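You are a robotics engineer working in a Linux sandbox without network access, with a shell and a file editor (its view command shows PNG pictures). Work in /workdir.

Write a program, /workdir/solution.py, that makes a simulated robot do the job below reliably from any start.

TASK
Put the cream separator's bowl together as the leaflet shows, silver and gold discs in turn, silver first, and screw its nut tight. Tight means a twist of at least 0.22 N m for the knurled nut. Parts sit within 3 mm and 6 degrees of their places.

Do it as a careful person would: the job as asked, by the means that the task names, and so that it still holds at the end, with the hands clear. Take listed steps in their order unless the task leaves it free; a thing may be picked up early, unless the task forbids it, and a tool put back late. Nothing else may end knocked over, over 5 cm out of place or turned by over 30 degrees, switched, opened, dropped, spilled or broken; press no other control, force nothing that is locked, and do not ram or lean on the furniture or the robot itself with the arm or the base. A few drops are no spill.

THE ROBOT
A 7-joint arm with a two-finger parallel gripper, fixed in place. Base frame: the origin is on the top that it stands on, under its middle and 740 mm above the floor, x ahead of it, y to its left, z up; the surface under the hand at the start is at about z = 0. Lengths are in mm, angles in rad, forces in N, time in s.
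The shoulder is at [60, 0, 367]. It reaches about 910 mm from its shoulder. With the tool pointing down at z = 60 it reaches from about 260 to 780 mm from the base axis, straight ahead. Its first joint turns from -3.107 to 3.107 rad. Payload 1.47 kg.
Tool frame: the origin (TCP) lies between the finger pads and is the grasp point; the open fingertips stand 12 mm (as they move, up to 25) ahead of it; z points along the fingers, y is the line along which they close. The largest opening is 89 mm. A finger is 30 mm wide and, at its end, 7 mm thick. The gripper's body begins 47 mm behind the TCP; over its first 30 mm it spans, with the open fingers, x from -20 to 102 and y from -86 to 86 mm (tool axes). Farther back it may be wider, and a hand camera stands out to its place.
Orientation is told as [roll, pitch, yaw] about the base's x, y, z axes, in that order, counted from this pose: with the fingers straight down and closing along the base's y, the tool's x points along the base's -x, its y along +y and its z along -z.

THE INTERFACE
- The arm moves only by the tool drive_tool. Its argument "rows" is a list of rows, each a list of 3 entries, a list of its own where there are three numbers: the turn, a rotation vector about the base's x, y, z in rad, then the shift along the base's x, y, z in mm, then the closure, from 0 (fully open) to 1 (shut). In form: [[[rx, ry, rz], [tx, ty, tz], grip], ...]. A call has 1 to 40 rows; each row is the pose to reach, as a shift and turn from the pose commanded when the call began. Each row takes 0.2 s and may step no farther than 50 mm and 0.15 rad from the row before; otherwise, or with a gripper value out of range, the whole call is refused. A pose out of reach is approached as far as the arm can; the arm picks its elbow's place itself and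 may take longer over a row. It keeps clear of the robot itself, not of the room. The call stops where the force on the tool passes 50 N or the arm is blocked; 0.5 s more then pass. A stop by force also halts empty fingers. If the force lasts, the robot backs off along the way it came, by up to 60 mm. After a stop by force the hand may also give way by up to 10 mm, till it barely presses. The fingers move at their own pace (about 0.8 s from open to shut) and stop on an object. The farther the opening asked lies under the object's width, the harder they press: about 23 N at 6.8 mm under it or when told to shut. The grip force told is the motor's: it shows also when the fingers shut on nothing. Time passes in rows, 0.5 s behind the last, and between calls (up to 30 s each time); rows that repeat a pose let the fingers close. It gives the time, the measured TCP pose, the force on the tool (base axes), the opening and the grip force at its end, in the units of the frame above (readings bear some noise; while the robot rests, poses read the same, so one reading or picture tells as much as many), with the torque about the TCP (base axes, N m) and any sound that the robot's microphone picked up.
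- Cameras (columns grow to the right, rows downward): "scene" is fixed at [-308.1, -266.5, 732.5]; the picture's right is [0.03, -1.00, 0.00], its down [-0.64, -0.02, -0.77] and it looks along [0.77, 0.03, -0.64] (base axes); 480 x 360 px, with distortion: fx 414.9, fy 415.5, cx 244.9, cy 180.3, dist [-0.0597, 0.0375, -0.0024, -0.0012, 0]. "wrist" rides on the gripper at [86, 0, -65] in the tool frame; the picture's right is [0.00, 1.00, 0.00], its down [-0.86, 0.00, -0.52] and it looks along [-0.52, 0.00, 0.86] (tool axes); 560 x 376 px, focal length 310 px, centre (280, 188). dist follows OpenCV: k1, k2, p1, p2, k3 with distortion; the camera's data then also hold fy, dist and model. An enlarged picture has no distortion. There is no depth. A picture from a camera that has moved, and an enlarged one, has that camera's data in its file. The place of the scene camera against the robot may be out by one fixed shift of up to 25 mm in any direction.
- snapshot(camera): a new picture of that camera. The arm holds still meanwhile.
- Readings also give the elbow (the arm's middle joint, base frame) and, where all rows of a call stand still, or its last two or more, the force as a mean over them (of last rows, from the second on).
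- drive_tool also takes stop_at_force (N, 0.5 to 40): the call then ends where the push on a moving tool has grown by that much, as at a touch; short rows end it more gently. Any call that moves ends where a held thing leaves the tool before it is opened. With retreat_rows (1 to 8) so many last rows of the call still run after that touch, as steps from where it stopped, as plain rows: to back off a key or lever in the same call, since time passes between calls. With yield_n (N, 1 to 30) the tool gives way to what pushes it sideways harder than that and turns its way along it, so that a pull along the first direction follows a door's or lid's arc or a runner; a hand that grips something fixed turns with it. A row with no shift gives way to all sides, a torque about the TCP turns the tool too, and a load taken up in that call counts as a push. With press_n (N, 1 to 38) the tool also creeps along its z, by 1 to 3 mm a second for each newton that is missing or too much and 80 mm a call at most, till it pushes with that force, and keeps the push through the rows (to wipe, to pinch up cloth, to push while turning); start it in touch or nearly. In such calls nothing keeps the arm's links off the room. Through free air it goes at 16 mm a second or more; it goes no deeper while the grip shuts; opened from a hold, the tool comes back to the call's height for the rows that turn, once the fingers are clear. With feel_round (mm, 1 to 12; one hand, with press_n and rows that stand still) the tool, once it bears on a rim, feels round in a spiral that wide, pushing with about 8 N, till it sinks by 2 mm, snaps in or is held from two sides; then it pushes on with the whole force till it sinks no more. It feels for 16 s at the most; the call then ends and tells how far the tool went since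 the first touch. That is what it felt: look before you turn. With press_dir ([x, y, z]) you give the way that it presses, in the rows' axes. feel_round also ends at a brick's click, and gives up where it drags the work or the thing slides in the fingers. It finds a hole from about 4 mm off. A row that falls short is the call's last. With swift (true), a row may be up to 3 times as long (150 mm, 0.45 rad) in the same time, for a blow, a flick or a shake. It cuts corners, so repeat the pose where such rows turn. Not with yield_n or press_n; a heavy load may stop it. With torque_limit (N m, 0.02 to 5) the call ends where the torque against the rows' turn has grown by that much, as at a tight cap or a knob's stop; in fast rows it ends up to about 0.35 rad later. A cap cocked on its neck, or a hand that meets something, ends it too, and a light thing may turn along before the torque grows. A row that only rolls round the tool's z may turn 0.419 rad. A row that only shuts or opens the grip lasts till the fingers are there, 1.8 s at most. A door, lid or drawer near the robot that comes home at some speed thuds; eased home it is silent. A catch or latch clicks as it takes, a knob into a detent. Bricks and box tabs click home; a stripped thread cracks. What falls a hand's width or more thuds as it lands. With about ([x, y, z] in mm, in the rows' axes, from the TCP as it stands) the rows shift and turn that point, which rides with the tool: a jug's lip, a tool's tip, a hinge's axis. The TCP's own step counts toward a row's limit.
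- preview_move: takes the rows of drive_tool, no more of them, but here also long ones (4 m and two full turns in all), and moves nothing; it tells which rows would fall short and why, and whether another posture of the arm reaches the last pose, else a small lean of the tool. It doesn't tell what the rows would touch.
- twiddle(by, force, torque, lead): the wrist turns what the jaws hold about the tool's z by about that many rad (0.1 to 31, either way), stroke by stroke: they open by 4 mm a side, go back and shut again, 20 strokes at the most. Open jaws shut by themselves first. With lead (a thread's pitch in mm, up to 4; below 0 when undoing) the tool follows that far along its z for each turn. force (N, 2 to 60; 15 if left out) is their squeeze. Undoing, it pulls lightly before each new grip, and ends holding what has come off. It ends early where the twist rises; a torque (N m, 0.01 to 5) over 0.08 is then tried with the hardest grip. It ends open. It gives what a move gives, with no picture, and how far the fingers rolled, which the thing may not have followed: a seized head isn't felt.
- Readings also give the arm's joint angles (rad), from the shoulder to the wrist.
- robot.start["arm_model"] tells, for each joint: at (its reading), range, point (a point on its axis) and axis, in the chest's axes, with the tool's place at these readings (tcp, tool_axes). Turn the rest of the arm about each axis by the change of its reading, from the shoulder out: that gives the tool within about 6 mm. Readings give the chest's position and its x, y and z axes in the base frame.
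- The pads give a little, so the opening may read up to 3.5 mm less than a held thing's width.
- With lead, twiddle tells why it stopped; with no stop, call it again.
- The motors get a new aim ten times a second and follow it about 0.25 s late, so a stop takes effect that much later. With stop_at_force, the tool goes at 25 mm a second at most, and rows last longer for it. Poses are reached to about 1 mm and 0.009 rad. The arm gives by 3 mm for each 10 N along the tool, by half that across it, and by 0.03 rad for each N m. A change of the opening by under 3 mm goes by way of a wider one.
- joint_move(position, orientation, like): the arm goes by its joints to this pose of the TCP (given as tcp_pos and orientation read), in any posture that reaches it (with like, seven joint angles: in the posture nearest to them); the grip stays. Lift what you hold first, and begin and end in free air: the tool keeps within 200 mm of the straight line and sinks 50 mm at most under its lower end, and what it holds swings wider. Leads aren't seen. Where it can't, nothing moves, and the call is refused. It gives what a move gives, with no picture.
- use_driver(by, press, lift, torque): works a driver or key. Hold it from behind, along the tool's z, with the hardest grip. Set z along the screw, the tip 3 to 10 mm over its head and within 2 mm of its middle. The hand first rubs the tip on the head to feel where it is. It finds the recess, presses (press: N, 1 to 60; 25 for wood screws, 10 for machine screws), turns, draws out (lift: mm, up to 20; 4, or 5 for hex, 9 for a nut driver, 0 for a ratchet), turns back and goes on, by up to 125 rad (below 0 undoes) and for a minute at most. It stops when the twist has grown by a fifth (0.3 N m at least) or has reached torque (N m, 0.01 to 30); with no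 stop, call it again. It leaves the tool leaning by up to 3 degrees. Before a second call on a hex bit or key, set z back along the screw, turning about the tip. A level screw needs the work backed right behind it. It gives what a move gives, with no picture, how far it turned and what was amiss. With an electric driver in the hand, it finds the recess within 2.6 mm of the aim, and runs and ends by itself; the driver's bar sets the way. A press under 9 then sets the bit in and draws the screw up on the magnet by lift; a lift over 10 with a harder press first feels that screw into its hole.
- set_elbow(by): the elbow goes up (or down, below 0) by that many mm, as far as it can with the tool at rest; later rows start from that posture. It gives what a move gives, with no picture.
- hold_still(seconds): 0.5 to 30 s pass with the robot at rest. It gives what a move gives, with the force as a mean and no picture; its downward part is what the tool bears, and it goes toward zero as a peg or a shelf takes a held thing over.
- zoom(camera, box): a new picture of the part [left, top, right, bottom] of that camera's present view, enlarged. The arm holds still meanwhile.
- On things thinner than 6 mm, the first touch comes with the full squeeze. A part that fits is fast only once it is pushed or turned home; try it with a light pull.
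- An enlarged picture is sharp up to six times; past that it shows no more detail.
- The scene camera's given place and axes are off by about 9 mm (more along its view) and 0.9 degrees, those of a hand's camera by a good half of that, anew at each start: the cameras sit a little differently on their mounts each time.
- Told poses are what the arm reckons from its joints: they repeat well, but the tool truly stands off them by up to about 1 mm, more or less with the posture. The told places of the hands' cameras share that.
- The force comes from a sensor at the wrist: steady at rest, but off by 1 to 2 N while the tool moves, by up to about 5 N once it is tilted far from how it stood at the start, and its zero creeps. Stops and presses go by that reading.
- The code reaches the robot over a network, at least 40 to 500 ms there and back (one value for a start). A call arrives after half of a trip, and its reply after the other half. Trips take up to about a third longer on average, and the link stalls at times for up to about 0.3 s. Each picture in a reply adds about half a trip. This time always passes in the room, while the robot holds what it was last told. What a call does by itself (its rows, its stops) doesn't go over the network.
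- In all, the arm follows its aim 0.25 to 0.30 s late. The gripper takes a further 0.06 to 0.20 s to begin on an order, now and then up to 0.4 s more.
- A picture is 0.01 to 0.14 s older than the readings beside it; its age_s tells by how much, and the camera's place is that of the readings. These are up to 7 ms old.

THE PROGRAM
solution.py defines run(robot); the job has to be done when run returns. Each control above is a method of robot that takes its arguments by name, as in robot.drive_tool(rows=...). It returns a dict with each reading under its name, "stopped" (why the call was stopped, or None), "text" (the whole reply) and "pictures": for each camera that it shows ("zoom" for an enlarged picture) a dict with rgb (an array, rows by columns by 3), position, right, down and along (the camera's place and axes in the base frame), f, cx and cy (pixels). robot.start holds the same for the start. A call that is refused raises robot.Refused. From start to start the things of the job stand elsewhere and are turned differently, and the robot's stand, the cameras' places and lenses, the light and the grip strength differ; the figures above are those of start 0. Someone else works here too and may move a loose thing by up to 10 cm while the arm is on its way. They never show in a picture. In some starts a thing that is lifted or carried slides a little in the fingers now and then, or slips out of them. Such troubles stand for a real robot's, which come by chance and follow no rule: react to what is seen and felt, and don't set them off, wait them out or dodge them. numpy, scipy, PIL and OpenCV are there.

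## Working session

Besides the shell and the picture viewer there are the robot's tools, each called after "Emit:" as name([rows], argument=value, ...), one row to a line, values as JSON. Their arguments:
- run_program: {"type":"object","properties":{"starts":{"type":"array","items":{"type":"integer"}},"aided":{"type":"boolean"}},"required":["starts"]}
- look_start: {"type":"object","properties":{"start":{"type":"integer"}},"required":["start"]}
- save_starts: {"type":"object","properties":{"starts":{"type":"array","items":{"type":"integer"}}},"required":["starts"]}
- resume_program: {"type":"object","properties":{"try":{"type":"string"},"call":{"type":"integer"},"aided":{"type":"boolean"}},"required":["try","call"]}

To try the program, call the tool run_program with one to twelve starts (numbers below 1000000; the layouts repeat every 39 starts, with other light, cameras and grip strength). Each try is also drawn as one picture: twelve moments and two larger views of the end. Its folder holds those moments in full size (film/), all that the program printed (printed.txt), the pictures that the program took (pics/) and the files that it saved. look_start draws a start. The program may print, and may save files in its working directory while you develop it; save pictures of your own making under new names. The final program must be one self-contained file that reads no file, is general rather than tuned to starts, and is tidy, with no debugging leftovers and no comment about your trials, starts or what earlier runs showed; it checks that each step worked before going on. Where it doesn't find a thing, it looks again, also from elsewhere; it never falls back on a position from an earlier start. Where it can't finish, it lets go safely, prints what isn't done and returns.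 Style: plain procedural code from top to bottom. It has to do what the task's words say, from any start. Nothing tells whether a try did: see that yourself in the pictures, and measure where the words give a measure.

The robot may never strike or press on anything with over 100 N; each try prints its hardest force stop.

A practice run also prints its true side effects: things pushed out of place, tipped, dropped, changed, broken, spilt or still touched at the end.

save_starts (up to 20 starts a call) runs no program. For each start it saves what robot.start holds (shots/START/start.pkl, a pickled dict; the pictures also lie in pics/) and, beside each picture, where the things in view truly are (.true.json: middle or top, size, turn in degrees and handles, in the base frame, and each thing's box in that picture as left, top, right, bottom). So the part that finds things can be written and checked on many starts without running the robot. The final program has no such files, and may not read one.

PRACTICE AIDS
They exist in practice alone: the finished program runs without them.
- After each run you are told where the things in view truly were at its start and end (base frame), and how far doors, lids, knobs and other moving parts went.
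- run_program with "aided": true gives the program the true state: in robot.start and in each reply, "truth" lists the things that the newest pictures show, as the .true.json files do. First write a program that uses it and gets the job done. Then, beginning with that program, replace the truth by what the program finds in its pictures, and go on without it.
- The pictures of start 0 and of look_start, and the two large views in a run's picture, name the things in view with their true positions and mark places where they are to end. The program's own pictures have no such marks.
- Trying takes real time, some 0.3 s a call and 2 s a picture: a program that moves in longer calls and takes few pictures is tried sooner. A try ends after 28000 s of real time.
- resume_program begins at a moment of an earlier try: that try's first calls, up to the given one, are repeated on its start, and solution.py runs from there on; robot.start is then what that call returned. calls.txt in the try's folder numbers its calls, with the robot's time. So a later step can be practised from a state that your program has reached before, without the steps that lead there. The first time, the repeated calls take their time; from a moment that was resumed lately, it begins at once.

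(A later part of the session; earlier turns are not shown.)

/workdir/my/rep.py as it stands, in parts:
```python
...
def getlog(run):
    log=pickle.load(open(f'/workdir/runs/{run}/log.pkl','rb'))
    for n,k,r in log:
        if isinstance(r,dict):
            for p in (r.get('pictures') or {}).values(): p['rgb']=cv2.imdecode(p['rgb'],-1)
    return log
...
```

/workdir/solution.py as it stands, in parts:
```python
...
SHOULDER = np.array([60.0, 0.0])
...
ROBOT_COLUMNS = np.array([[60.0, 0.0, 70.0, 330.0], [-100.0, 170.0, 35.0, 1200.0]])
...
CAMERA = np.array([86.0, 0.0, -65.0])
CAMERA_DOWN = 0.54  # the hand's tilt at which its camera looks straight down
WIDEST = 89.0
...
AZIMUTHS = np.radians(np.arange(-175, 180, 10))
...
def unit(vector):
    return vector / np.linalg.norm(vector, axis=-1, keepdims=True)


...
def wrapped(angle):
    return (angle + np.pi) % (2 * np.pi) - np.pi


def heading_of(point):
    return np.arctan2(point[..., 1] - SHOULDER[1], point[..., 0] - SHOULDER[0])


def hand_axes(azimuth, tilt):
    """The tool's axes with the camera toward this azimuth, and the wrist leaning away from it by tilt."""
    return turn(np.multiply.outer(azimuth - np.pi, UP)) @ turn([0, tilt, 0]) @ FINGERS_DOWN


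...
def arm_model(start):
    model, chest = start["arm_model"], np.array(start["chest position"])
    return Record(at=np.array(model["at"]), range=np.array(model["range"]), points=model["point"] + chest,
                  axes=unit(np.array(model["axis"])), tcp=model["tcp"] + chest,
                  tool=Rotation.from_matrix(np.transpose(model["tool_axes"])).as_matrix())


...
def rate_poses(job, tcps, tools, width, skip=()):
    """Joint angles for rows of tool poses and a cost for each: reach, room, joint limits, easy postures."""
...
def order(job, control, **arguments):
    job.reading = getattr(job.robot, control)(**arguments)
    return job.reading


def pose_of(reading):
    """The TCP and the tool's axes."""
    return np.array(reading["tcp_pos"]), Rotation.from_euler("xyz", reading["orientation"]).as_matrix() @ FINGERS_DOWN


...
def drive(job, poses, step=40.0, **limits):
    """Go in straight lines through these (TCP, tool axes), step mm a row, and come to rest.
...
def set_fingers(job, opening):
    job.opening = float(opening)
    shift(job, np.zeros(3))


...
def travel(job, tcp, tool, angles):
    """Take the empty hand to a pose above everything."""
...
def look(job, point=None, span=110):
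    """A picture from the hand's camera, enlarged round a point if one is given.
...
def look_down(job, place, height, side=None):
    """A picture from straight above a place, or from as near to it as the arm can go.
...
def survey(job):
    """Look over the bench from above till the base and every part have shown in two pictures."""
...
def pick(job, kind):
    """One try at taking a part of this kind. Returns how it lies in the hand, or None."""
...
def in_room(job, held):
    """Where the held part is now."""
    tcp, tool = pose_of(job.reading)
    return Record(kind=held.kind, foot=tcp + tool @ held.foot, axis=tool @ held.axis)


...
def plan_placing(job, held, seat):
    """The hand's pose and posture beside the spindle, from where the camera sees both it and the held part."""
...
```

```bash
cd /workdir; ls runs | tail -20; echo; tail -40 runs/011_start1/out.txt | cut -c1-330; echo ------; tail -22 runs/011_start9/out.txt | cut -c1-400; echo -----; tail -22 runs/011_start15/out.txt | cut -c1-400
```

```text
003_start2
004_start2
005_start2
006_start2
007_start2
008_start0
008_start1
008_start7
009_start0
009_start1
009_start7
009_start9
010_start0
010_start7
011_start1
011_start15
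011_start3
011_start5
011_start7
011_start9

[245]    seat [ 1.4 -0.9 -0.3] tilt [ 0.004 -0.006] 0.91 [-0.5   0.71]
[251] pick hood at [322.8 373.    0. ] cost 1.1 close [ 0.3 -0.1  0.2] 0.91 [ 0.6  0.4  0.1  2.2  0.9  0.9 -2.4]
[253]    short 0.3 width 38.1 F [-0.6, 0.0, 0.1]
[256]    held moved [2.1 0.5 1.1] tilt [-0.024  0.003 -0.018] 0.79
[257]    spindle [ 0.5 -0.3 -0. ] 0.72 [ 0.6 -0.1  0.   2.5  0.7  1.1 -2.3]
[260]    reached 37.7 of 35.5 F [-0.3, -0.5, 0.3] w 38.1 stopped in row 29: the force on the tool changed b
[263]    seat [ 1.2 -1.4 -1.5] tilt [-0.007  0.019] 0.95 [-0.06  0.21]
[268] pick nut at [436.4 474.6   0. ] cost 0.1 close [-0.1 -0.7  0.2] 0.74 [ 0.9  0.8  0.   1.6 -0.   0.7 -0.3]
[270]    short 0.4 width 32.4 F [0.2, 0.1, 0.3]
[273]    held moved [ 2.4  0.6 -2.2] tilt [-0.03   0.021  0.001] 0.89
[274]    spindle [ 0.5 -1.2 -0. ] 0.44 [ 1.  -0.2  0.2  2.7  0.   0.6 -0.1]
[277]    reached 128.2 of 123.5 F [0.2, 0.1, 0.5] w 32.4 stopped in row 3: the force on the tool changed by
[278]    reached 128.2 of 123.5 F [0.1, 0.7, 0.7] w 32.4 stopped in row 4: the force on the tool changed by
[279]    reached 128.2 of 123.5 F [0.4, 0.0, 0.7] w 32.4 stopped in row 4: the force on the tool changed by
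[281] carry stopped stopped in row 3: the force on the tool passed its limit at 50 N (the readings are from after the stop); the commanded pose is now the measured one [214.2, 325.3, 160.0] 32.4
[282] SLIP nut time_s: 440.5
tcp_pos: [205.1, 299.3, 169.7]
orientation: [0.009, 0.004, -1.922]
ft_force: [0.2, -0.1, 0.0]
moment: [0.03, 0.03, 0.01]
grip_width: 0.0
grasp_force: 20.5
joint angles: [1.082, -0.154, 0.044, 2.731, -0.003, 0.559, -0.093]
elbow: [61.0, 7.0, 664.9]
chest position: [0.1, -0.0, 366.8]
chest axes: [[1.0, 0.0, 0.0], [0.0, 1.0, 0.0], [0.0, 0.0, 1.0]]
stops so far: 2, the hardest at 50 N
stopped: the held thing left the tool; the commanded pose is now the measured one
Traceback (most recent call last):
  File "solution.py", line 956, in run
    try: _run(logged)
         ~~~~^^^^^^^^
  File "solution.py", line 922, in run
    plan = place(job, held, seat)
  File "solution.py", line 886, in place
    study(job, held.kind)
    ~~~~~^^^^^^^^^^^^^^^^
  File "solution.py", line 870, in study
    raise Trouble("slipped " + kind)
<run_path>.Trouble: slipped nut
------
ft_force: [-0.5, -1.5, -0.6]
moment: [0.09, -0.08, 0.0]
grip_width: 0.0
grasp_force: 13.5
joint angles: [0.209, 0.452, -0.176, 2.035, -0.654, 1.014, 2.358]
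elbow: [233.0, 27.0, 607.9]
joints allow a turn about the tool's z of: [1.745, -5.585]
chest position: [-0.1, -0.1, 367.0]
chest axes: [[1.0, -0.0002, 0.0], [0.0002, 1.0, 0.0001], [0.0, -0.0001, 1.0]]
stopped in row 7: the held thing left the tool; the commanded pose is now the measured one
Traceback (most recent call last):
  File "solution.py", line 956, in run
    try: _run(logged)
         ~~~~^^^^^^^^
  File "solution.py", line 922, in run
    plan = place(job, held, seat)
  File "solution.py", line 886, in place
    study(job, held.kind)
    ~~~~~^^^^^^^^^^^^^^^^
  File "solution.py", line 870, in study
    raise Trouble("slipped " + kind)
<run_path>.Trouble: slipped silver disc
-----
ft_force: [-0.5, 0.6, 2.6]
moment: [-0.16, -0.13, -0.09]
grip_width: 0.0
grasp_force: 16.7
joint angles: [1.075, 0.808, 0.147, 1.581, 0.956, 0.499, -1.712]
elbow: [170.7, 221.8, 532.0]
joints allow a turn about the tool's z of: [4.887, -2.618]
chest position: [-0.0, 0.0, 367.1]
chest axes: [[1.0, 0.0, 0.0001], [0.0, 1.0, 0.0001], [-0.0001, -0.0001, 1.0]]
stopped in row 8: the held thing left the tool; the commanded pose is now the measured one
Traceback (most recent call last):
  File "solution.py", line 956, in run
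    try: _run(logged)
         ~~~~^^^^^^^^
  File "solution.py", line 922, in run
    plan = place(job, held, seat)
  File "solution.py", line 880, in place
    study(job, held.kind)
    ~~~~~^^^^^^^^^^^^^^^^
  File "solution.py", line 870, in study
    raise Trouble("slipped " + kind)
<run_path>.Trouble: slipped gold disc
```

```bash
cd /workdir; cat my/lib.py my/rep.py my/replay.py my/shots.py my/mont.py; ls runs/011_start1; for s in 7 1 3 5 9 15; do echo == $s; grep -h "held moved" runs/011_start$s/out.txt | cut -c1-100 | awk '{printf "%s\n",$0}' | head -20; done
```

```text
import glob,sys
sys.path.insert(0,'/workdir/my')
for f in sorted(glob.glob('/workdir/src/[0-9]*.py')): exec(compile(open(f).read(),f,'exec'))
NAMES={'sealing ring':'ring','bowl hood':'hood','knurled nut':'nut'}
def drawp(view,parts,sc=2,gamma=0.75,circles=None):
    im=cv2.resize(view.rgb[:,:,::-1],None,fx=sc,fy=sc,interpolation=cv2.INTER_CUBIC)
    im=np.clip((np.clip(im,0,255)/255.)**gamma*255,0,255).astype(np.uint8)
    for p in parts:
        pts=outline(view,p,circles=circles)[0]
        if not len(pts): continue
        uv=project(view,p.foot+pts@frame_of(p.axis).T)
        for u,v in uv: cv2.circle(im,(int(((u+.5)*sc-.5)*16),int(((v+.5)*sc-.5)*16)),14,(0,0,255),-1,cv2.LINE_AA,4)
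        cv2.putText(im,f"{p.kind[:4]} {getattr(p,'support',0):.2f}",tuple((uv.mean(0)*sc).astype(int)),0,.45,(0,255,0),1)
    return im
from lib import *
import pickle
np.set_printoptions(precision=2,suppress=True,linewidth=200)
def getlog(run):
    log=pickle.load(open(f'/workdir/runs/{run}/log.pkl','rb'))
    for n,k,r in log:
        if isinstance(r,dict):
            for p in (r.get('pictures') or {}).values(): p['rgb']=cv2.imdecode(p['rgb'],-1)
    return log
def views_of(log,mount=np.zeros(6)):
    out={}; job=Record(mount=mount,tint=None)
    for i,(n,k,r) in enumerate(log):
        if isinstance(r,dict) and 'tcp_pos' in r: job.reading=r
        if n in('snapshot','zoom') and k['camera']=='wrist':
            job.robot=Record(snapshot=lambda camera:{'pictures':{'wrist':list(r['pictures'].values())[0]}}); v=look(job); v.reading=job.reading; out[i]=v
            if job.tint is None: job.tint=v.tint
    return out
"""Replay a logged try offline (open loop) with hooks on fit_part."""
import lib
from rep import *
G=lib.__dict__
class End(Exception): pass
class Fake:
    def __init__(s,log): s.log,s.i,s.start=log,0,log[0][2]
    class Refused(Exception): pass
    def __getattr__(s,name):
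        def call(**k):
            s.i+=1
            if s.i>=len(s.log) or s.log[s.i][0]!=name: raise End(f'{s.i} {name}')
            r=s.log[s.i][2]
            if isinstance(r,str): raise s.Refused(r)
            return r
        return call
def crop(v,parts,centre,mm,size=420,gamma=.8):
    c=project(v,centre); sc=size/(mm*v.f[0]/((centre-v.position)@v.axes[2])); h=size/2/sc
    A=np.float32([[sc,0,-(c[0]-h)*sc],[0,sc,-(c[1]-h)*sc]])
    im=cv2.warpAffine(v.rgb[:,:,::-1]*(.7+.3*v.clear[...,None]),A,(size,size),flags=cv2.INTER_CUBIC)
    im=((im.clip(0,255)/255)**gamma*255).astype(np.uint8)
    for p,others,circles in parts:
        pts=outline(v,p,others,circles)[0]
        if len(pts):
          for u in project(v,p.foot+pts@frame_of(p.axis).T): cv2.circle(im,tuple((A@np.r_[u,1]*16).round().astype(int)),16,(0,0,255),-1,cv2.LINE_AA,4)
    return im
def replay(run,quiet=True):
    log=getlog(run); f=Fake(log); fits=[]; orig=G['fit_part']
    def hook(view,guess,freedom=(50,50,.01,1e-4),reaches=(4,2.5,1.2,.8),others=(),circles=None):
        p=orig(view,guess,freedom,reaches,others,circles)
        fits.append(Record(i=f.i,view=view,guess=Record(**vars(guess)),part=Record(**vars(p)),others=list(others),circles=circles,caller=sys._getframe(1).f_code.co_name)); return p
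    G['fit_part']=hook
    if quiet: G['print']=lambda *a,**k:None
    try: G['run'](f)
    except (End,G['Trouble']) as e: print('end',repr(e))
    G['fit_part']=orig
    return log,fits
import pickle,json,numpy as np,cv2
def start(s): return pickle.load(open(f'/workdir/shots/{s}/start.pkl','rb'))
def things(s):
    T={}
    for c in ('scene','wrist'):
        for t in json.load(open(f'/workdir/shots/{s}/pics/000_{c}.true.json'))['things']:
            T.setdefault((t['name'],tuple(t['centre'])),t)
    return list(T.values())
def projd(c,P):
    d=np.asarray(P,float)-c['position']; w=d@c['along']
    x=d@c['right']/w; y=d@c['down']/w
    if 'dist' in c:
        k1,k2,p1,p2,k3=c['dist']; r2=x*x+y*y; f=1+k1*r2+k2*r2*r2
        x,y=x*f+2*p1*x*y+p2*(r2+2*x*x),y*f+p1*(r2+2*y*y)+2*p2*x*y
    return np.stack([c['f']*x+c['cx'],c.get('fy',c['f'])*y+c['cy']],-1)
def fixed_scene(s):
    from scipy.optimize import least_squares
    from geo import corrected
    c=start(s)['pictures']['scene']; T=[t for t in json.load(open(f'/workdir/shots/{s}/pics/000_scene.true.json'))['things'] if 'disc' in t['name'] or 'nut' in t['name'] or 'ring' == t['name'][-4:]]
    P=np.array([t['centre'] for t in T]); P[:,2]-=2; uv=np.array([[(t['box'][0]+t['box'][2])/2,(t['box'][1]+t['box'][3])/2] for t in T])
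    r=least_squares(lambda x:np.r_[(projd(corrected(c,x),P)-uv).ravel(),x[:3]/20,x[3:]/.015],np.zeros(6),loss='soft_l1')
    return corrected(c,r.x)
import sys, cv2, numpy as np
def mont(files, cols, out, scale=1.0):
    ims=[cv2.imread(f) if isinstance(f,str) else f for f in files]
    ims=[cv2.resize(i,None,fx=scale,fy=scale,interpolation=cv2.INTER_AREA if scale<1 else cv2.INTER_CUBIC) for i in ims]
    h=max(i.shape[0] for i in ims); w=max(i.shape[1] for i in ims)
    rows=(len(ims)+cols-1)//cols
    M=np.zeros((rows*h,cols*w,3),np.uint8)
    for k,i in enumerate(ims):
        M[(k//cols)*h:(k//cols)*h+i.shape[0],(k%cols)*w:(k%cols)*w+i.shape[1]]=i
    cv2.imwrite(out,M)
if __name__=='__main__':
    mont(sys.argv[4:],int(sys.argv[2]),sys.argv[1],float(sys.argv[3]))
calls.txt
film
film.png
log.pkl
out.txt
pics
printed.txt
solution.py
== 7
[19]    held moved [ 1.6 -1.5  0.6] tilt [-0.017 -0.065 -0.01 ] 0.86
[37]    held moved [ 1.2 -0.5  0.8] tilt [-0.005  0.031 -0.003] 0.64
[55]    held moved [ 0.6 -0.8  0.1] tilt [0.001 0.012 0.001] 0.97
[73]    held moved [ 0.2 -0.4  0.5] tilt [0.001 0.003 0.001] 0.96
[91]    held moved [ 0.2 -0.4  0.3] tilt [-0.001  0.006 -0.001] 0.99
[109]    held moved [ 0.2 -0.6  0.4] tilt [0.001 0.007 0.001] 0.96
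[127]    held moved [ 0.5 -0.4  1. ] tilt [-0.001  0.007 -0.001] 0.98
[145]    held moved [ 0.5 -0.7  0.6] tilt [0.004 0.008 0.003] 0.96
[163]    held moved [ 0.5 -0.5  0.1] tilt [-0.001  0.003 -0.001] 1.00
[181]    held moved [-0.1 -0.6  0.7] tilt [0.006 0.002 0.005] 0.96
[199]    held moved [ 0.3 -0.8  0.1] tilt [-0.002  0.012 -0.001] 0.98
[217]    held moved [-0.  -0.9  0.2] tilt [0.002 0.007 0.002] 0.98
[235]    held moved [ 1.3 -0.8 -0.1] tilt [-0.     0.006 -0.   ] 0.88
[253]    held moved [-1.4 -1.2 -1.3] tilt [0.027 0.007 0.022] 0.78
[270]    held moved [ 2.6 -0.1 -0.5] tilt [-0.021  0.006  0.   ] 0.86
== 1
[23]    held moved [ 0.2 -0.8 -0.3] tilt [-0.001 -0.037 -0.   ] 0.86
[41]    held moved [ 1.1 -0.8 -0.3] tilt [-0.017 -0.012 -0.013] 0.60
[58]    held moved [-1.2 -0.2 -1.3] tilt [0.015 0.023 0.012] 0.96
[76]    held moved [-0.2 -0.4  0.4] tilt [0.01  0.01  0.008] 0.91
[94]    held moved [ 0.3 -0.2 -0. ] tilt [0.004 0.018 0.003] 0.95
[112]    held moved [-0.   0.6 -0.2] tilt [-0.002 -0.017 -0.001] 0.98
[130]    held moved [0.2 0.4 0. ] tilt [-0.001 -0.018 -0.001] 0.97
[148]    held moved [ 0.1  0.6 -0.1] tilt [-0.001 -0.014 -0.001] 0.97
[166]    held moved [ 0.3  0.8 -0.4] tilt [-0.004 -0.017 -0.003] 0.99
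[184]    held moved [ 0.4  0.5 -0.2] tilt [-0.003 -0.01  -0.002] 0.94
[202]    held moved [-0.1  0.5 -0.2] tilt [-0.003 -0.015 -0.002] 0.97
[220]    held moved [0.3 0.3 0.1] tilt [-0.003 -0.005 -0.002] 0.97
[238]    held moved [ 0.8  0.1 -0.4] tilt [-0.008 -0.    -0.006] 0.88
[256]    held moved [2.1 0.5 1.1] tilt [-0.024  0.003 -0.018] 0.79
[273]    held moved [ 2.4  0.6 -2.2] tilt [-0.03   0.021  0.001] 0.89
== 3
[19]    held moved [ 0.6  0.7 -1. ] tilt [-0.017  0.045 -0.011] 0.81
[37]    held moved [ 0.1  0.4 -0.2] tilt [-0.    -0.002 -0.   ] 0.86
[54]    held moved [0.3 0.4 0.2] tilt [-0.     0.005 -0.   ] 0.96
[72]    held moved [0.4 0.3 0.4] tilt [ 0.001 -0.009  0.001] 0.94
[90]    held moved [ 0.4 -0.5  0.2] tilt [-0.    -0.005 -0.   ] 0.97
[108]    held moved [ 0.2  0.3 -0.4] tilt [-0.001 -0.011 -0.   ] 0.98
[126]    held moved [ 0.1  0.5 -0.3] tilt [-0.    -0.014  0.   ] 0.99
[144]    held moved [ 0.5  0.6 -0.1] tilt [-0.001 -0.009 -0.001] 0.99
[162]    held moved [ 0.5 -0.2  0.3] tilt [-0.003 -0.021 -0.002] 0.98
[180]    held moved [-0.5  0.2 -0.9] tilt [ 0.    -0.015  0.001] 0.99
[198]    held moved [ 0.  -0.1  0.1] tilt [-0.007 -0.01  -0.006] 0.96
[216]    held moved [-0.1  0.4 -0.1] tilt [ 0.001 -0.014  0.001] 0.99
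[234]    held moved [ 0.7  0.  -0.3] tilt [-0.005  0.001 -0.004] 0.75
[252]    held moved [ 1.7 -0.1  1.2] tilt [-0.018  0.007 -0.013] 0.80
[269]    held moved [ 1.4  0.1 -1.2] tilt [-0.017  0.017  0.   ] 0.79
== 5
[19]    held moved [1.3 0.3 0.1] tilt [-0.029 -0.005 -0.021] 0.58
[37]    held moved [-1.1  1.1 -0.5] tilt [-0.003 -0.003 -0.002] 0.79
[54]    held moved [0.2 1.2 0.4] tilt [ 0.003 -0.006  0.002] 0.97
[72]    held moved [-0.9  1.3 -0.6] tilt [ 0.027 -0.015  0.022] 0.94
[90]    held moved [ 0.6  1.3 -0. ] tilt [ 0.003 -0.011  0.002] 0.99
[108]    held moved [-0.1  1.  -0.5] tilt [ 0.014 -0.013  0.011] 0.93
[126]    held moved [-0.5  1.6 -0.3] tilt [ 0.001 -0.005  0.001] 0.98
[144]    held moved [-0.5  1.1 -0.7] tilt [ 0.01  -0.007  0.008] 0.92
[162]    held moved [0.2 1.3 0.3] tilt [-0.001 -0.01  -0.   ] 0.97
[180]    held moved [ 0.7  2.3 -0.1] tilt [-0.003 -0.073  0.001] 0.94
[198]    held moved [0.8 1.8 0.3] tilt [-0.001 -0.029  0.   ] 1.00
[216]    held moved [0.9 2.4 1.2] tilt [ 0.01  -0.005  0.008] 0.91
[235]    held moved [ 0.6  2.1 -0.2] tilt [0.001 0.002 0.001] 0.91
[253]    held moved [-0.5 -1.4  0.9] tilt [0.004 0.041 0.004] 0.68
[271]    held moved [ 0.9  1.5 -0.5] tilt [-0.017 -0.001  0.   ] 0.81
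== 9
[43]    held moved [ 0.2  0.8 -0.7] tilt [-0.016 -0.027 -0.012] 0.73
[61]    held moved [0.2 0.8 0.3] tilt [ 0.001 -0.001  0.001] 0.78
[78]    held moved [ 0.3  0.7 -0.1] tilt [-0.002 -0.01  -0.002] 0.97
[96]    held moved [ 0.2  0.9 -0.4] tilt [ 0.001 -0.005  0.001] 0.91
[114]    held moved [ 0.3  0.4 -0.3] tilt [-0.001 -0.005 -0.001] 0.98
[132]    held moved [ 0.4  0.9 -0.2] tilt [-0.002 -0.009 -0.001] 0.91
== 15
[27]    held moved [-0.3  2.3 -0.9] tilt [-0.019  0.014 -0.015] 0.79
[45]    held moved [-0.3  1.5 -0.6] tilt [-0.001 -0.003 -0.001] 0.76
[62]    held moved [ 0.3  1.8 -0.4] tilt [-0.003 -0.019 -0.002] 0.94
[80]    held moved [0.3 1.2 0.5] tilt [ 0.005 -0.004  0.004] 0.90
[98]    held moved [0.5 1.7 0.3] tilt [-0.009 -0.014 -0.006] 0.93
```

```bash
cd /workdir/my; cat > t.py <<'E'
from rep import *
log=getlog('011_start1')
for i in range(268,len(log)):
    n,k,r=log[i]
    if isinstance(r,dict) and 'tcp_pos' in r: print(i,n,r['time_s'],r['tcp_pos'],r['orientation'],r['ft_force'],r['grip_width'],r.get('joint angles'),(r['stopped'] or '')[:90], len(k.get('rows',[])))
    else: print(i,n)
print(log[280][1]); print(log[281][1])
E
python3 t.py; for s in 7 1 3 5; do echo == $s; grep -h "spindle" ../runs/011_start$s/out.txt | cut -c1-50 | tail -15 | awk '{printf "%s %s %s %s %s %s| ",$3,$4,$5,$6,$7,""}'; echo; tail -12 ../runs/011_start$s/out.txt | cut -c1-200 | grep -E "twiddle|reached|seat"; done
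```

```text
268 snapshot
269 drive_tool 423.5 [437.0, 473.9, 27.7] [0.005, -0.003, -1.983] [0.1, 0.1, 0.3] 54.9 [0.888, 0.915, 0.014, 1.59, -0.03, 0.639, -0.239]  11
270 drive_tool 424.9 [436.8, 474.0, 27.9] [0.005, -0.003, -1.983] [0.2, 0.1, 0.3] 32.4 [0.888, 0.915, 0.014, 1.59, -0.03, 0.639, -0.237]  2
271 drive_tool 427.3 [436.9, 473.7, 169.6] [0.005, -0.005, -1.983] [0.0, 0.0, -0.8] 32.4 [0.873, 0.632, 0.033, 1.621, -0.033, 0.892, -0.237]  9
272 drive_tool 430.0 [204.1, 298.6, 169.6] [0.006, 0.002, -1.927] [0.4, -0.2, -0.5] 32.4 [0.974, -0.155, 0.157, 2.733, 0.037, 0.562, -0.117]  10
273 snapshot
274 zoom
275 drive_tool 432.0 [220.0, 337.3, 158.6] [0.006, 0.002, -1.927] [0.3, 0.0, -0.4] 32.4 [0.96, 0.007, 0.169, 2.595, -0.012, 0.538, -0.075]  4
276 drive_tool 433.0 [219.0, 336.8, 154.6] [0.006, 0.002, -1.927] [0.3, -0.1, -0.8] 32.4 [0.96, 0.017, 0.171, 2.601, -0.016, 0.522, -0.07]  2
277 drive_tool 434.3 [219.3, 338.4, 153.7] [0.006, 0.002, -1.927] [0.2, 0.1, 0.5] 32.4 [0.96, 0.024, 0.171, 2.595, -0.019, 0.518, -0.066] stopped in row 3: the force on the tool changed by as much as was asked; the commanded pos 4
278 drive_tool 435.7 [219.3, 338.4, 153.7] [0.006, 0.002, -1.927] [0.1, 0.7, 0.7] 32.4 [0.958, 0.024, 0.173, 2.597, -0.019, 0.518, -0.066] stopped in row 4: the force on the tool changed by as much as was asked; the commanded pos 4
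279 drive_tool 437.1 [219.3, 338.4, 153.7] [0.006, 0.002, -1.927] [0.4, 0.0, 0.7] 32.4 [0.958, 0.024, 0.173, 2.597, -0.019, 0.518, -0.066] stopped in row 4: the force on the tool changed by as much as was asked; the commanded pos 4
280 drive_tool 438.1 [218.9, 337.4, 155.5] [0.006, 0.0, -1.927] [0.4, -1.1, 1.0] 32.4 [0.955, 0.017, 0.176, 2.597, -0.016, 0.527, -0.07] stopped in row 2: the force on the tool passed its limit at 50 N (the readings are from af 2
281 drive_tool 439.2 [214.2, 325.3, 160.0] [0.008, 0.021, -1.925] [-0.6, -3.2, 3.2] 32.4 [0.955, -0.045, 0.178, 2.658, 0.002, 0.506, -0.086] stopped in row 3: the force on the tool passed its limit at 50 N (the readings are from af 3
282 joint_move 440.5 [205.1, 299.3, 169.7] [0.009, 0.004, -1.922] [0.2, -0.1, 0.0] 0.0 [1.082, -0.154, 0.044, 2.731, -0.003, 0.559, -0.093] the held thing left the tool; the commanded pose is now the measured one 0
283 snapshot
284 drive_tool 442.5 [205.0, 299.1, 169.6] [0.009, 0.004, -1.922] [0.4, -0.1, 0.2] 88.5 [1.082, -0.154, 0.044, 2.731, -0.003, 0.559, -0.093]  2
285 drive_tool 443.8 [204.2, 298.9, 215.1] [0.009, 0.004, -1.922] [0.3, -0.1, 0.3] 88.5 [1.079, -0.288, 0.049, 2.691, 0.007, 0.735, -0.099]  3
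286 joint_move 446.8 [236.1, 272.7, 300.4] [0.002, 0.541, -0.717] [-0.2, 0.0, 0.1] 88.5 [0.667, -0.412, -0.009, 2.574, 0.579, 1.162, -2.049]  0
287 snapshot
288 joint_move 452.4 [165.4, 306.6, 300.1] [-0.004, 0.537, 2.951] [0.6, -0.3, 0.6] 88.5 [1.504, -0.415, 0.068, 2.578, -0.555, 1.147, 2.032]  0
289 snapshot
{'rows': [[[0.0, 0.0, 0.0], [0.0, 0.0, 13.840098405533581], 1.0], [[0.0, 0.0, 0.0], [0.0, 0.0, 13.840098405533581], 1.0]]}
{'rows': [[[-0.0012323843256543613, 0.0009907386311219762, 0.0016278006172804071], [-6.9341834814945, -19.420652764218346, 7.109649025367048], 1.0], [[-0.002466382119330483, 0.0019794702604313606, 0.0032555991985991147], [-14.083515519794844, -38.751078669712285, 14.219298050734125], 1.0], [[-0.002466382119330483, 0.0019794702604313606, 0.0032555991985991147], [-14.083515519794844, -38.751078669712285, 14.219298050734125], 1.0]]}
== 7
[ 0. -1.5 0. ] | [ 0.5 -0.8 -0. ] | [ 0.8 -1.2 -0. ] | [ 0.7 -1.2 -0. ] | [ 0.9 -1.1 -0. ] | [ 0.7 -1.3 -0. ] | [ 0.7 -1.2 -0. ] | [-0.5 -0.3 -0. ] 0.40 | [ 0.9 -1.2 -0. ] | [ 0.4 -1. 0. ] | [ 0.1 -0.8 0. ] | [ 1. -1.1 -0. ] | [ 0.9 -1.2 -0. ] | [ 0.7 -1.2 -0. ] | [ 0.8 -1. -0. ] | 
[257]    reached 37.2 of 35.5 F [-0.5, -0.4, 0.4] w 37.2 stopped in row 29: the force on the tool changed b
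[260]    seat [-1.1  0.9 -1.7] tilt [ 0.027 -0.025] 0.90 [-0.06  0.2 ]
[274]    reached 126.7 of 123.5 F [-0.4, 0.4, 0.0] w 33.6 stopped in row 4: the force on the tool changed by
[275] twiddle 12.008 [390.7, 130.8, 149.2] None
[276] twiddle 12.008 [390.3, 130.0, 146.4] None
[277] twiddle 7.627 [390.4, 130.5, 144.2] the twist at the wrist rose to the torque asked for
[279]    seat [1.1 1.  1.9] tilt [-0.025  0.017] 0.76 [ 0.19 -0.79]
== 1
[-0.6 -0.5 0. ] 0.67 | [-0.3 0.2 -0. ] 0.82 | [-0.2 -0.4 -0. ] 0.87 | [-0.3 -0.2 -0. ] 0.84 | [-0.2 -0.4 -0. ] 0.84 | [ 0.2 -0.6 -0. ] | [ 0.1 -0.3 0. ] | [ 0.2 -0.4 -0. ] | [ 0.5 -0.4 -0. ] | [ 0.1 -0.4 -0. ] | [ 0.4 -0.5 -0. ] | [ 0.4 -0.4 -0. ] | [ 0.4 -0.5 -0. ] | [ 0.5 -0.3 -0. ] | [ 0.5 -1.2 -0. ] | 
    plan = place(job, held, seat)
== 3
[0.2 0.6 0. ] 0.71 | [ 0.7 0.1 -0. ] | [ 0.6 0.8 -0. ] | [ 0.7 0.9 -0. ] | [ 0.7 0.5 -0. ] | [ 0.7 0.9 -0. ] | [ 0.8 0.6 -0. ] | [ 0.6 0.9 -0. ] | [ 0.7 0.6 -0. ] | [ 0.8 0.7 -0. ] | [ 0.6 0.8 -0. ] | [ 0.7 0.7 -0. ] | [ 0.6 0.8 -0. ] | [ 0.7 0.9 -0. ] | [ 0.5 -0.4 0. ] | 
[259]    seat [ 0.9 -2.2 -1.7] tilt [-0.004  0.027] 0.87 [-0.06  0.22]
[273]    reached 127.4 of 123.5 F [-0.4, -0.3, 0.5] w 32.7 stopped in row 4: the force on the tool changed by
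[274]    reached 127.4 of 123.5 F [-0.4, -0.1, 0.7] w 32.7 stopped in row 4: the force on the tool changed by
[275]    reached 127.3 of 123.5 F [-0.5, 0.4, 0.4] w 32.7 stopped in row 4: the force on the tool changed by
[276] twiddle 12.008 [219.9, 339.6, 150.9] None
[277] twiddle 12.008 [219.9, 339.2, 147.3] None
[278] twiddle 8.552 [220.7, 339.3, 145.1] the twist at the wrist rose to the torque asked for
[280]    seat [ 0.6 -0.1  1.3] tilt [0.012 0.004] 0.73 [ 0.18 -0.64]
== 5
[-1.1 1.8 0. ] 0.75 | [-0.4 1.7 -0. ] 0.61 | [-0.6 0.9 -0. ] 0.64 | [-0.6 1.2 0. ] 0.52 | [-0.7 1. 0. ] 0.58 | [-1. 1.6 0. ] 0.80 | [-0.6 1.2 0. ] 0.57 | [-0.4 1.5 0. ] 0.55 | [-0.4 1.5 -0. ] 0.64 | [ 0.9 0. -0. ] | [ 1. 0.1 -0. ] | [ 1.2 -0. -0. ] | [ 0.9 -0. -0. ] | [ 0.7 -0.2 -0. ] | [-1.2 0. 0. ] 0.51 | 
[257]    reached 39.9 of 35.5 F [0.6, -0.4, -1.1] w 38.4 stopped in row 29: the force on the tool changed b
[258]    reached 36.7 of 35.5 F [0.1, 0.3, 1.9] w 38.4 
[261]    seat [-0.7 -1.1 -3. ] tilt [0.019 0.006] 0.90 [-0.05  0.19]
[275]    reached 126.0 of 123.5 F [-0.4, 1.4, 2.9] w 34.1 
[276] twiddle 12.008 [623.4, -310.3, 149.9] None
[277] twiddle 12.008 [623.0, -310.3, 146.2] None
[278] twiddle 6.999 [623.3, -310.4, 144.6] the twist at the wrist rose to the torque asked for
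[280]    seat [-0.   0.9 -0.1] tilt [0.022 0.037] 0.49 [ 0.2  -0.84]
```

```bash
cd /workdir; ls runs/011_start9/pics | tail -5; ls runs/011_start15/pics | tail -5; cat runs/011_start9/printed.txt | tail -5; python3 my/mont.py /tmp/a.png 2 1.3 $(ls runs/011_start9/pics/*.png | tail -2) $(ls runs/011_start15/pics/*.png | tail -2); cd my; cat > t.py <<'E'
from rep import *
for run in ('011_start9','011_start15'):
  log=getlog(run)
  for i in range(len(log)-12,len(log)-5):
    n,k,r=log[i]
    if isinstance(r,dict) and 'tcp_pos' in r: print(i,n,r['time_s'],r['tcp_pos'],r['orientation'],r['ft_force'],r['grip_width'],(r['stopped'] or '')[:60], len(k.get('rows',[])), r.get('sound'), [x for x in r if x not in log[1][2]])
    else: print(i,n)
print(log[-8][2].keys())
E
python3 t.py
```

```text
180_scene.png
184_wrist.json
184_wrist.png
187_wrist.json
187_wrist.png
140_scene.png
144_wrist.json
144_wrist.png
146_wrist.json
146_wrist.png
FAILED Trouble('slipped silver disc')
<run_path>.Trouble: slipped silver disc
145 snapshot
146 drive_tool 239.8 [444.9, 61.6, 40.2] [0.004, 0.662, 1.459] [-0.5, -0.2, -0.2] 76.4  11 None ["joints allow a turn about the tool's z of"]
147 drive_tool 241.8 [444.8, 61.6, 40.3] [0.004, 0.662, 1.459] [-0.3, 0.0, 0.0] 59.6  2 None ['mean force', "joints allow a turn about the tool's z of"]
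148 drive_tool 244.1 [444.6, 61.5, 158.1] [0.005, 0.661, 1.461] [-0.2, -0.1, -0.5] 59.6  8 None ["joints allow a turn about the tool's z of"]
149 drive_tool 246.2 [523.4, -96.5, 157.6] [0.003, 0.663, 1.281] [-0.5, -1.5, -0.6] 0.0 stopped in row 7: the held thing left the tool; the commande 8 None ["joints allow a turn about the tool's z of", 'stopped in row 7']
150 snapshot
151 drive_tool 248.3 [524.0, -91.8, 157.2] [0.003, 0.661, 1.288] [-0.3, 0.1, -0.4] 88.8  2 None ['mean force', "joints allow a turn about the tool's z of"]
110 drive_tool 188.8 [261.9, 661.0, 82.2] [-0.002, 0.658, -1.084] [-0.1, 0.0, 0.3] 75.7  6 None ["joints allow a turn about the tool's z of"]
111 snapshot
112 drive_tool 191.8 [262.4, 661.8, 40.8] [0.009, 0.661, -1.068] [0.0, 0.5, 0.3] 75.7  11 None ["joints allow a turn about the tool's z of"]
113 drive_tool 193.8 [262.5, 661.7, 40.9] [0.009, 0.661, -1.068] [-0.1, 0.5, 0.6] 58.7  2 None ['mean force', "joints allow a turn about the tool's z of"]
114 drive_tool 195.9 [263.2, 663.6, 138.4] [0.016, 0.674, -1.07] [-0.5, 0.6, 2.6] 0.0 stopped in row 8: the held thing left the tool; the commande 8 None ["joints allow a turn about the tool's z of", 'stopped in row 8']
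115 snapshot
116 drive_tool 197.9 [263.6, 661.3, 134.0] [0.009, 0.667, -1.073] [0.2, 0.3, -0.1] 88.9  2 None ['mean force', "joints allow a turn about the tool's z of"]
dict_keys(['stopped', 'text', 'time_s', 'tcp_pos', 'orientation', 'ft_force', 'moment', 'grip_width', 'grasp_force', 'joint angles', 'elbow', "joints allow a turn about the tool's z of", 'chest position', 'chest axes', 'stopped in row 8', 'pictures'])
```

View /tmp/a.png

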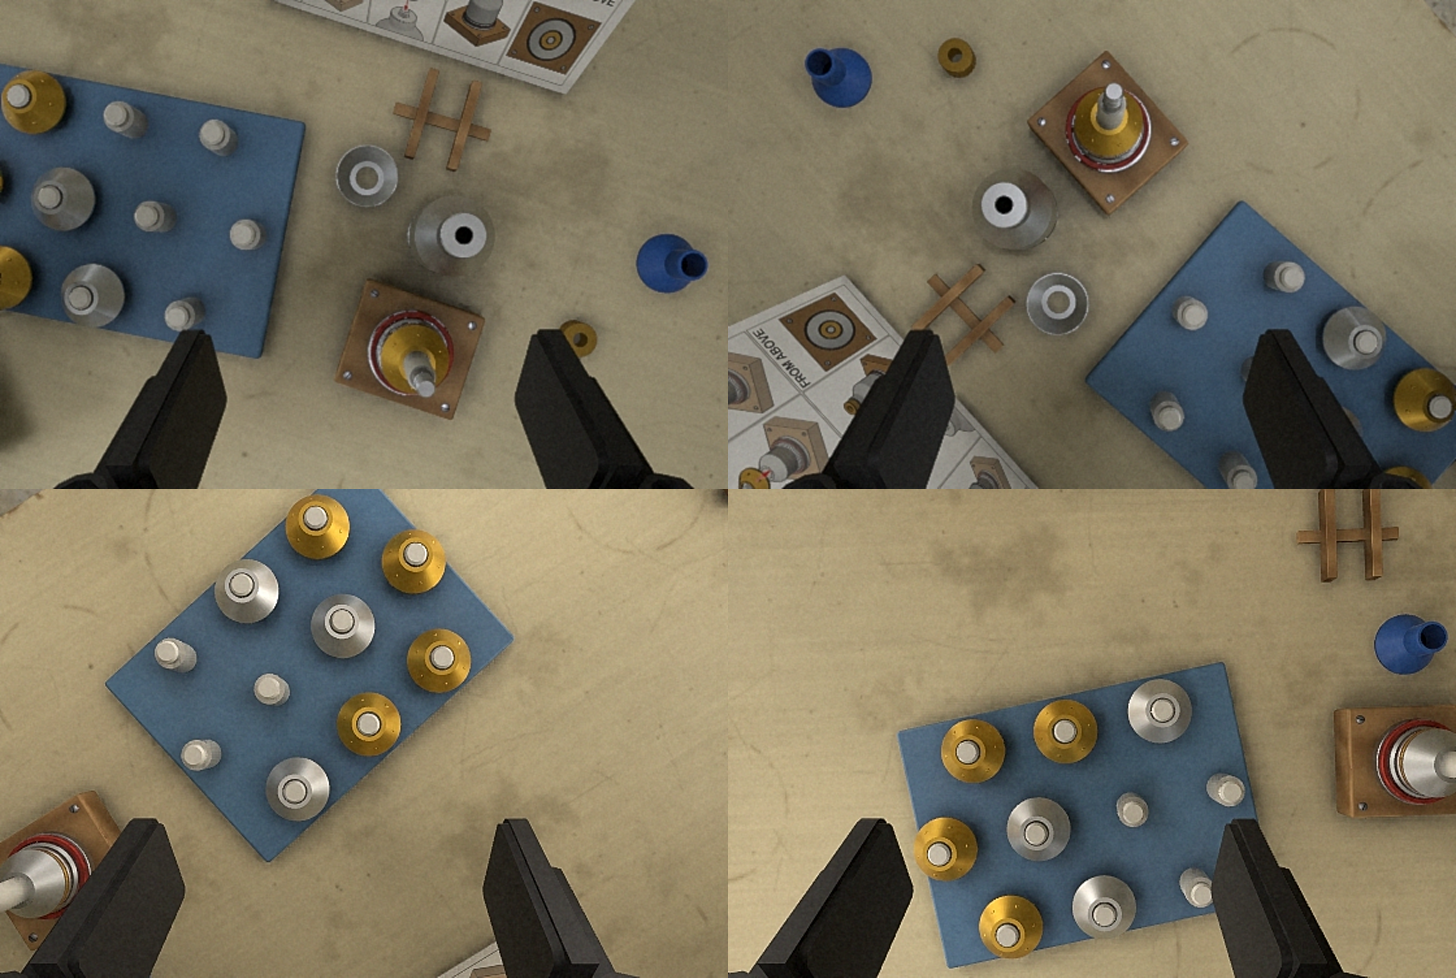

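```bash
cd /workdir; python3 - <<'E'
import cv2,numpy as np
a=cv2.imread('runs/011_start9/pics/184_wrist.png'); b=cv2.imread('runs/011_start9/pics/187_wrist.png')
f=lambda i,x,y:cv2.resize(i[y-50:y+50,x-50:x+50],None,fx=6,fy=6,interpolation=cv2.INTER_CUBIC)
cv2.imwrite('/tmp/a.png',np.hstack([f(a,282,136),f(b,254,233)]))
E
cd my; cat > t.py <<'E'
from rep import *
log=getlog('011_start9')
print(log[149][2]['text']); print(log[151][2]['text'])
for run in ['011_start9','011_start15','011_start1','011_start7','011_start3','011_start5']:
    log=getlog(run); keys=set()
    for n,k,r in log[1:]:
        if isinstance(r,dict): keys|={x for x in r if not x.startswith('stopped in')}
    print(run,keys-set(log[1][2]))
E
python3 t.py; cat ../runs/011_start9/calls.txt | sed -n 146,156p | cut -c1-200
```

```text
time_s: 246.2
tcp_pos: [523.4, -96.5, 157.6]
orientation: [0.003, 0.663, 1.281]
ft_force: [-0.5, -1.5, -0.6]
moment: [0.09, -0.08, 0.0]
grip_width: 0.0
grasp_force: 13.5
joint angles: [0.209, 0.452, -0.176, 2.035, -0.654, 1.014, 2.358]
elbow: [233.0, 27.0, 607.9]
joints allow a turn about the tool's z of: [1.745, -5.585]
chest position: [-0.1, -0.1, 367.0]
chest axes: [[1.0, -0.0002, 0.0], [0.0002, 1.0, 0.0001], [0.0, -0.0001, 1.0]]
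stopped in row 7: the held thing left the tool; the commanded pose is now the measured one
time_s: 248.3
tcp_pos: [524.0, -91.8, 157.2]
orientation: [0.003, 0.661, 1.288]
ft_force: [-0.3, 0.1, -0.4]
mean force: [-0.34, 0.05, -0.36]
moment: [-0.04, -0.06, 0.02]
grip_width: 88.8
grasp_force: 0.0
joint angles: [0.215, 0.452, -0.171, 2.037, -0.654, 1.014, 2.358]
elbow: [232.0, 28.0, 608.1]
joints allow a turn about the tool's z of: [1.745, -5.585]
chest position: [-0.1, -0.0, 367.0]
chest axes: [[1.0, 0.0, 0.0], [0.0, 1.0, 0.0], [0.0, 0.0, 1.0]]
011_start9 {'2.94 times; it has an f, cx and cy of its own', '2.78 times; it has an f, cx and cy of its own', 'mean force', '2.47 times; it has an f, cx and cy of its own', '2.48 times; it has an f, cx and cy of its own', '2.79 times; it has an f, cx and cy of its own', '3.06 times; it has an f, cx and cy of its own', '2.61 times; it has an f, cx and cy of its own', '3.48 times; it has an f, cx and cy of its own', 'taken', "joints allow a turn about the tool's z of", '2.49 times; it has an f, cx and cy of its own'}
011_start15 {'2.43 times; it has an f, cx and cy of its own', '2.74 times; it has an f, cx and cy of its own', 'mean force', '3.41 times; it has an f, cx and cy of its own', '2.50 times; it has an f, cx and cy of its own', '2.73 times; it has an f, cx and cy of its own', '2.44 times; it has an f, cx and cy of its own', '2.83 times; it has an f, cx and cy of its own', 'taken', '3.01 times; it has an f, cx and cy of its own', "joints allow a turn about the tool's z of", '2.72 times; it has an f, cx and cy of its own'}
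011_start1 {'2.64 times; it has an f, cx and cy of its own', '2.38 times; it has an f, cx and cy of its own', '2.37 times; it has an f, cx and cy of its own', '2.67 times; it has an f, cx and cy of its own', "joints allow a turn about the tool's z of", '3.36 times; it has an f, cx and cy of its own', '2.66 times; it has an f, cx and cy of its own', 'mean force', '2.76 times; it has an f, cx and cy of its own', '2.77 times; it has an f, cx and cy of its own', '2.96 times; it has an f, cx and cy of its own', 'taken', '3.83 times; it has an f, cx and cy of its own', '2.42 times; it has an f, cx and cy of its own', '2.22 times; it has an f, cx and cy of its own', '2.36 times; it has an f, cx and cy of its own', '3.13 times; it has an f, cx and cy of its own', '2.65 times; it has an f, cx and cy of its own', 'stops so far'}
011_start7 {'2.34 times; it has an f, cx and cy of its own', '2.73 times; it has an f, cx and cy of its own', '2.62 times; it has an f, cx and cy of its own', '3.30 times; it has an f, cx and cy of its own', '3.09 times; it has an f, cx and cy of its own', '2.15 times; it has an f, cx and cy of its own', '3.81 times; it has an f, cx and cy of its own', 'fingers rolled', "joints allow a turn about the tool's z of", '2.33 times; it has an f, cx and cy of its own', 'mean force', '3.34 times; it has an f, cx and cy of its own', '2.61 times; it has an f, cx and cy of its own', 'taken', '2.41 times; it has an f, cx and cy of its own', '2.71 times; it has an f, cx and cy of its own', '2.63 times; it has an f, cx and cy of its own', '2.84 times; it has an f, cx and cy of its own', '2.32 times; it has an f, cx and cy of its own', '2.90 times; it has an f, cx and cy of its own', 'strokes'}
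011_start3 {'2.44 times; it has an f, cx and cy of its own', '2.31 times; it has an f, cx and cy of its own', '2.45 times; it has an f, cx and cy of its own', '3.03 times; it has an f, cx and cy of its own', '2.53 times; it has an f, cx and cy of its own', '2.75 times; it has an f, cx and cy of its own', 'fingers rolled', '2.97 times; it has an f, cx and cy of its own', '3.44 times; it has an f, cx and cy of its own', "joints allow a turn about the tool's z of", '2.46 times; it has an f, cx and cy of its own', '2.78 times; it has an f, cx and cy of its own', 'mean force', '2.76 times; it has an f, cx and cy of its own', '3.24 times; it has an f, cx and cy of its own', '2.77 times; it has an f, cx and cy of its own', 'taken', '2.47 times; it has an f, cx and cy of its own', '3.93 times; it has an f, cx and cy of its own', '2.86 times; it has an f, cx and cy of its own', 'strokes'}
011_start5 {'2.64 times; it has an f, cx and cy of its own', '2.23 times; it has an f, cx and cy of its own', '3.19 times; it has an f, cx and cy of its own', '2.73 times; it has an f, cx and cy of its own', '2.62 times; it has an f, cx and cy of its own', '2.52 times; it has an f, cx and cy of its own', '3.23 times; it has an f, cx and cy of its own', '2.06 times; it has an f, cx and cy of its own', '3.69 times; it has an f, cx and cy of its own', 'fingers rolled', '2.97 times; it has an f, cx and cy of its own', "joints allow a turn about the tool's z of", '2.25 times; it has an f, cx and cy of its own', '2.26 times; it has an f, cx and cy of its own', 'mean force', '2.50 times; it has an f, cx and cy of its own', 'taken', '2.24 times; it has an f, cx and cy of its own', '2.35 times; it has an f, cx and cy of its own', '2.82 times; it has an f, cx and cy of its own', 'strokes', '2.51 times; it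 has an f, cx and cy of its own'}
146 239.8 s drive_tool
147 241.8 s drive_tool
148 244.1 s drive_tool
149 246.2 s drive_tool
150 246.3 s snapshot
151 248.3 s drive_tool
152 249.8 s drive_tool
153 255.4 s joint_move
154 255.5 s snapshot
155 260.9 s joint_move
156 261.0 s snapshot
```

View /tmp/a.png

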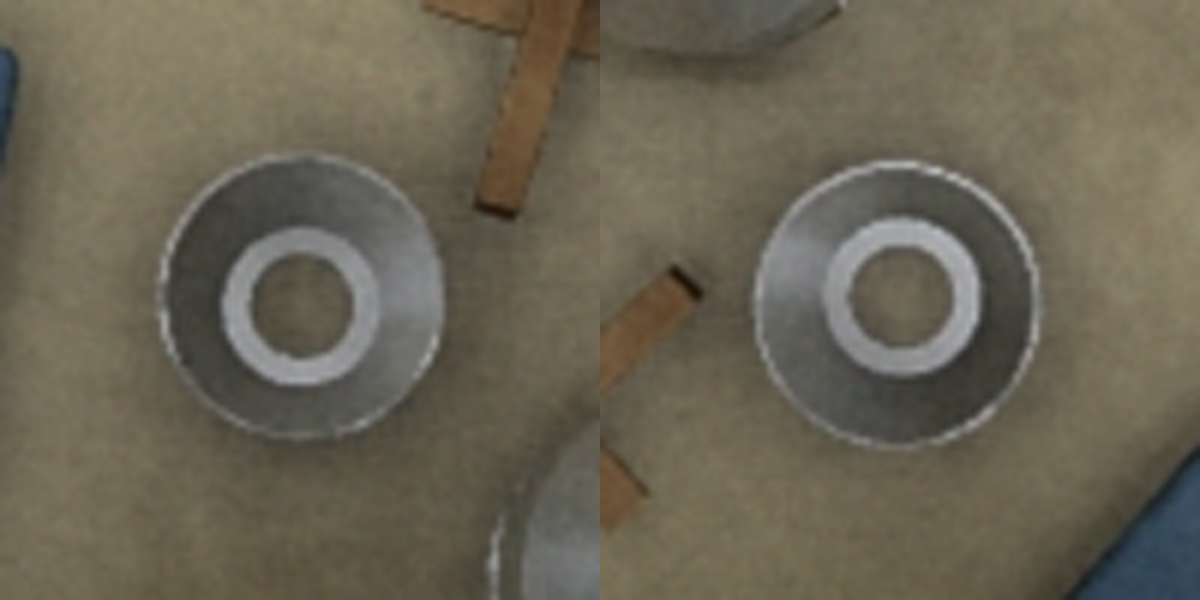

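```bash
cd /workdir; grep -h "\] moved" runs/01[01]_*/out.txt | head; cat > my/exp_drop.py <<'E'

def look_at(job, point, side, tilt=0.1, distance=300):
    tools = hand_axes(heading_of(point) + AZIMUTHS, tilt)
    tcps = point - tools @ (CAMERA + distance * np.array([-np.sin(CAMERA_DOWN), 0, np.cos(CAMERA_DOWN)]))
    angles, cost = rate_poses(job, tcps, tools, WIDEST)
    best = np.argmin(cost + 6 * np.abs(wrapped(AZIMUTHS - side)))
    travel(job, tcps[best], tools[best], angles[best])
    return look(job, point, 150)

NAMES={'ring':'sealing ring','hood':'bowl hood','nut':'knurled nut'}
def run(robot):
    job = Record(robot=robot, reading=robot.start, opening=WIDEST,
                 arm=arm_model(robot.start), mount=np.zeros(6), tint=None, parts=[], bowl=[], places=[],
                 fixtures=ROBOT_COLUMNS)
    survey(job)
    rng = np.random.default_rng(int(abs(job.bowl[0].foot[0]) * 10))
    import pickle
    cases = []; dropped = []
    for kind in ["ring", "distributor", "silver disc", "gold disc", "silver disc", "gold disc", "necked disc", "hood", "nut"]:
        held = None
        try:
            for _ in range(2):
                held = held or pick(job, kind)
        except Trouble: pass
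        if not held: continue
        plan = plan_placing(job, held, 80)
        tcp, tool = pose_of(job.reading)
        way = plan.tcp - tcp; share = rng.uniform(0.1, 1.0); d = unit(way)
        drive(job, [(tcp + share * way - 60 * d, tool)])
        shut = 1 - (held.grasp.width + 14) / WIDEST
        order(job, "drive_tool", rows=[[[0, 0, 0], (d * s).tolist(), shut] for s in (30, 60, 90, 90)])
        where = in_room(job, held).foot
        set_fingers(job, WIDEST)
        print("dropped", kind, where.round(), job.reading.get("sound"))
        wide = look_down(job, where, 420)
        r = job.robot.snapshot(camera="scene")
        truth = {t['name'] + str(np.round(t['centre'], -1)): t for t in job.robot.log[-2][2]["truth"] + r["truth"]}.values()
        mine = [t for t in truth if NAMES.get(kind, kind) in t['name']
                and not any(np.linalg.norm(np.array(t['centre'][:2]) - p.foot[:2]) < 5 for p in job.parts if p.kind == kind)
                and not any(np.linalg.norm(np.array(t['centre']) - c) < 5 for c in dropped)]
        if not mine:
            print("  not seen"); cases.append(dict(kind=kind, where=where, wide=wide, true=None)); continue
        t = min(mine, key=lambda t: np.linalg.norm(np.array(t['centre'][:2]) - where[:2]))
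        print("  ", t)
        c = np.array(t['centre'], float); dropped.append(c)
        aim = np.r_[c[:2] + rng.normal(0, 5, 2), 20]
        views = [look_at(job, aim, side) for side in (0.0, 2.0, -2.0)] if 230 < np.linalg.norm(c[:2] - SHOULDER) < 800 and c[2] > -10 else []
        cases.append(dict(kind=kind, where=where, wide=wide, true=t, views=views, aim=aim, parts=[Record(kind=p.kind, foot=p.foot.copy(), axis=p.axis) for p in job.parts + job.bowl], fixtures=job.fixtures, area=job.area, truth=list(truth)))
        job.fixtures = np.vstack([job.fixtures, np.r_[c[:2], 40, 2 * c[2]]])
    for case in cases:
        for v in [case['wide']] + case.get('views', []):
            v.rgb = cv2.imencode('.png', v.rgb.astype(np.uint8))[1]; v.clear = cv2.imencode('.png', v.clear.astype(np.uint8))[1]; del v.soft
    pickle.dump(cases, open('cases.pkl', 'wb'))
E
cat src/[0-9]*.py my/exp_drop.py my/dev.py > solution.py; python3 -m py_compile solution.py
```

```text
(no output)
```

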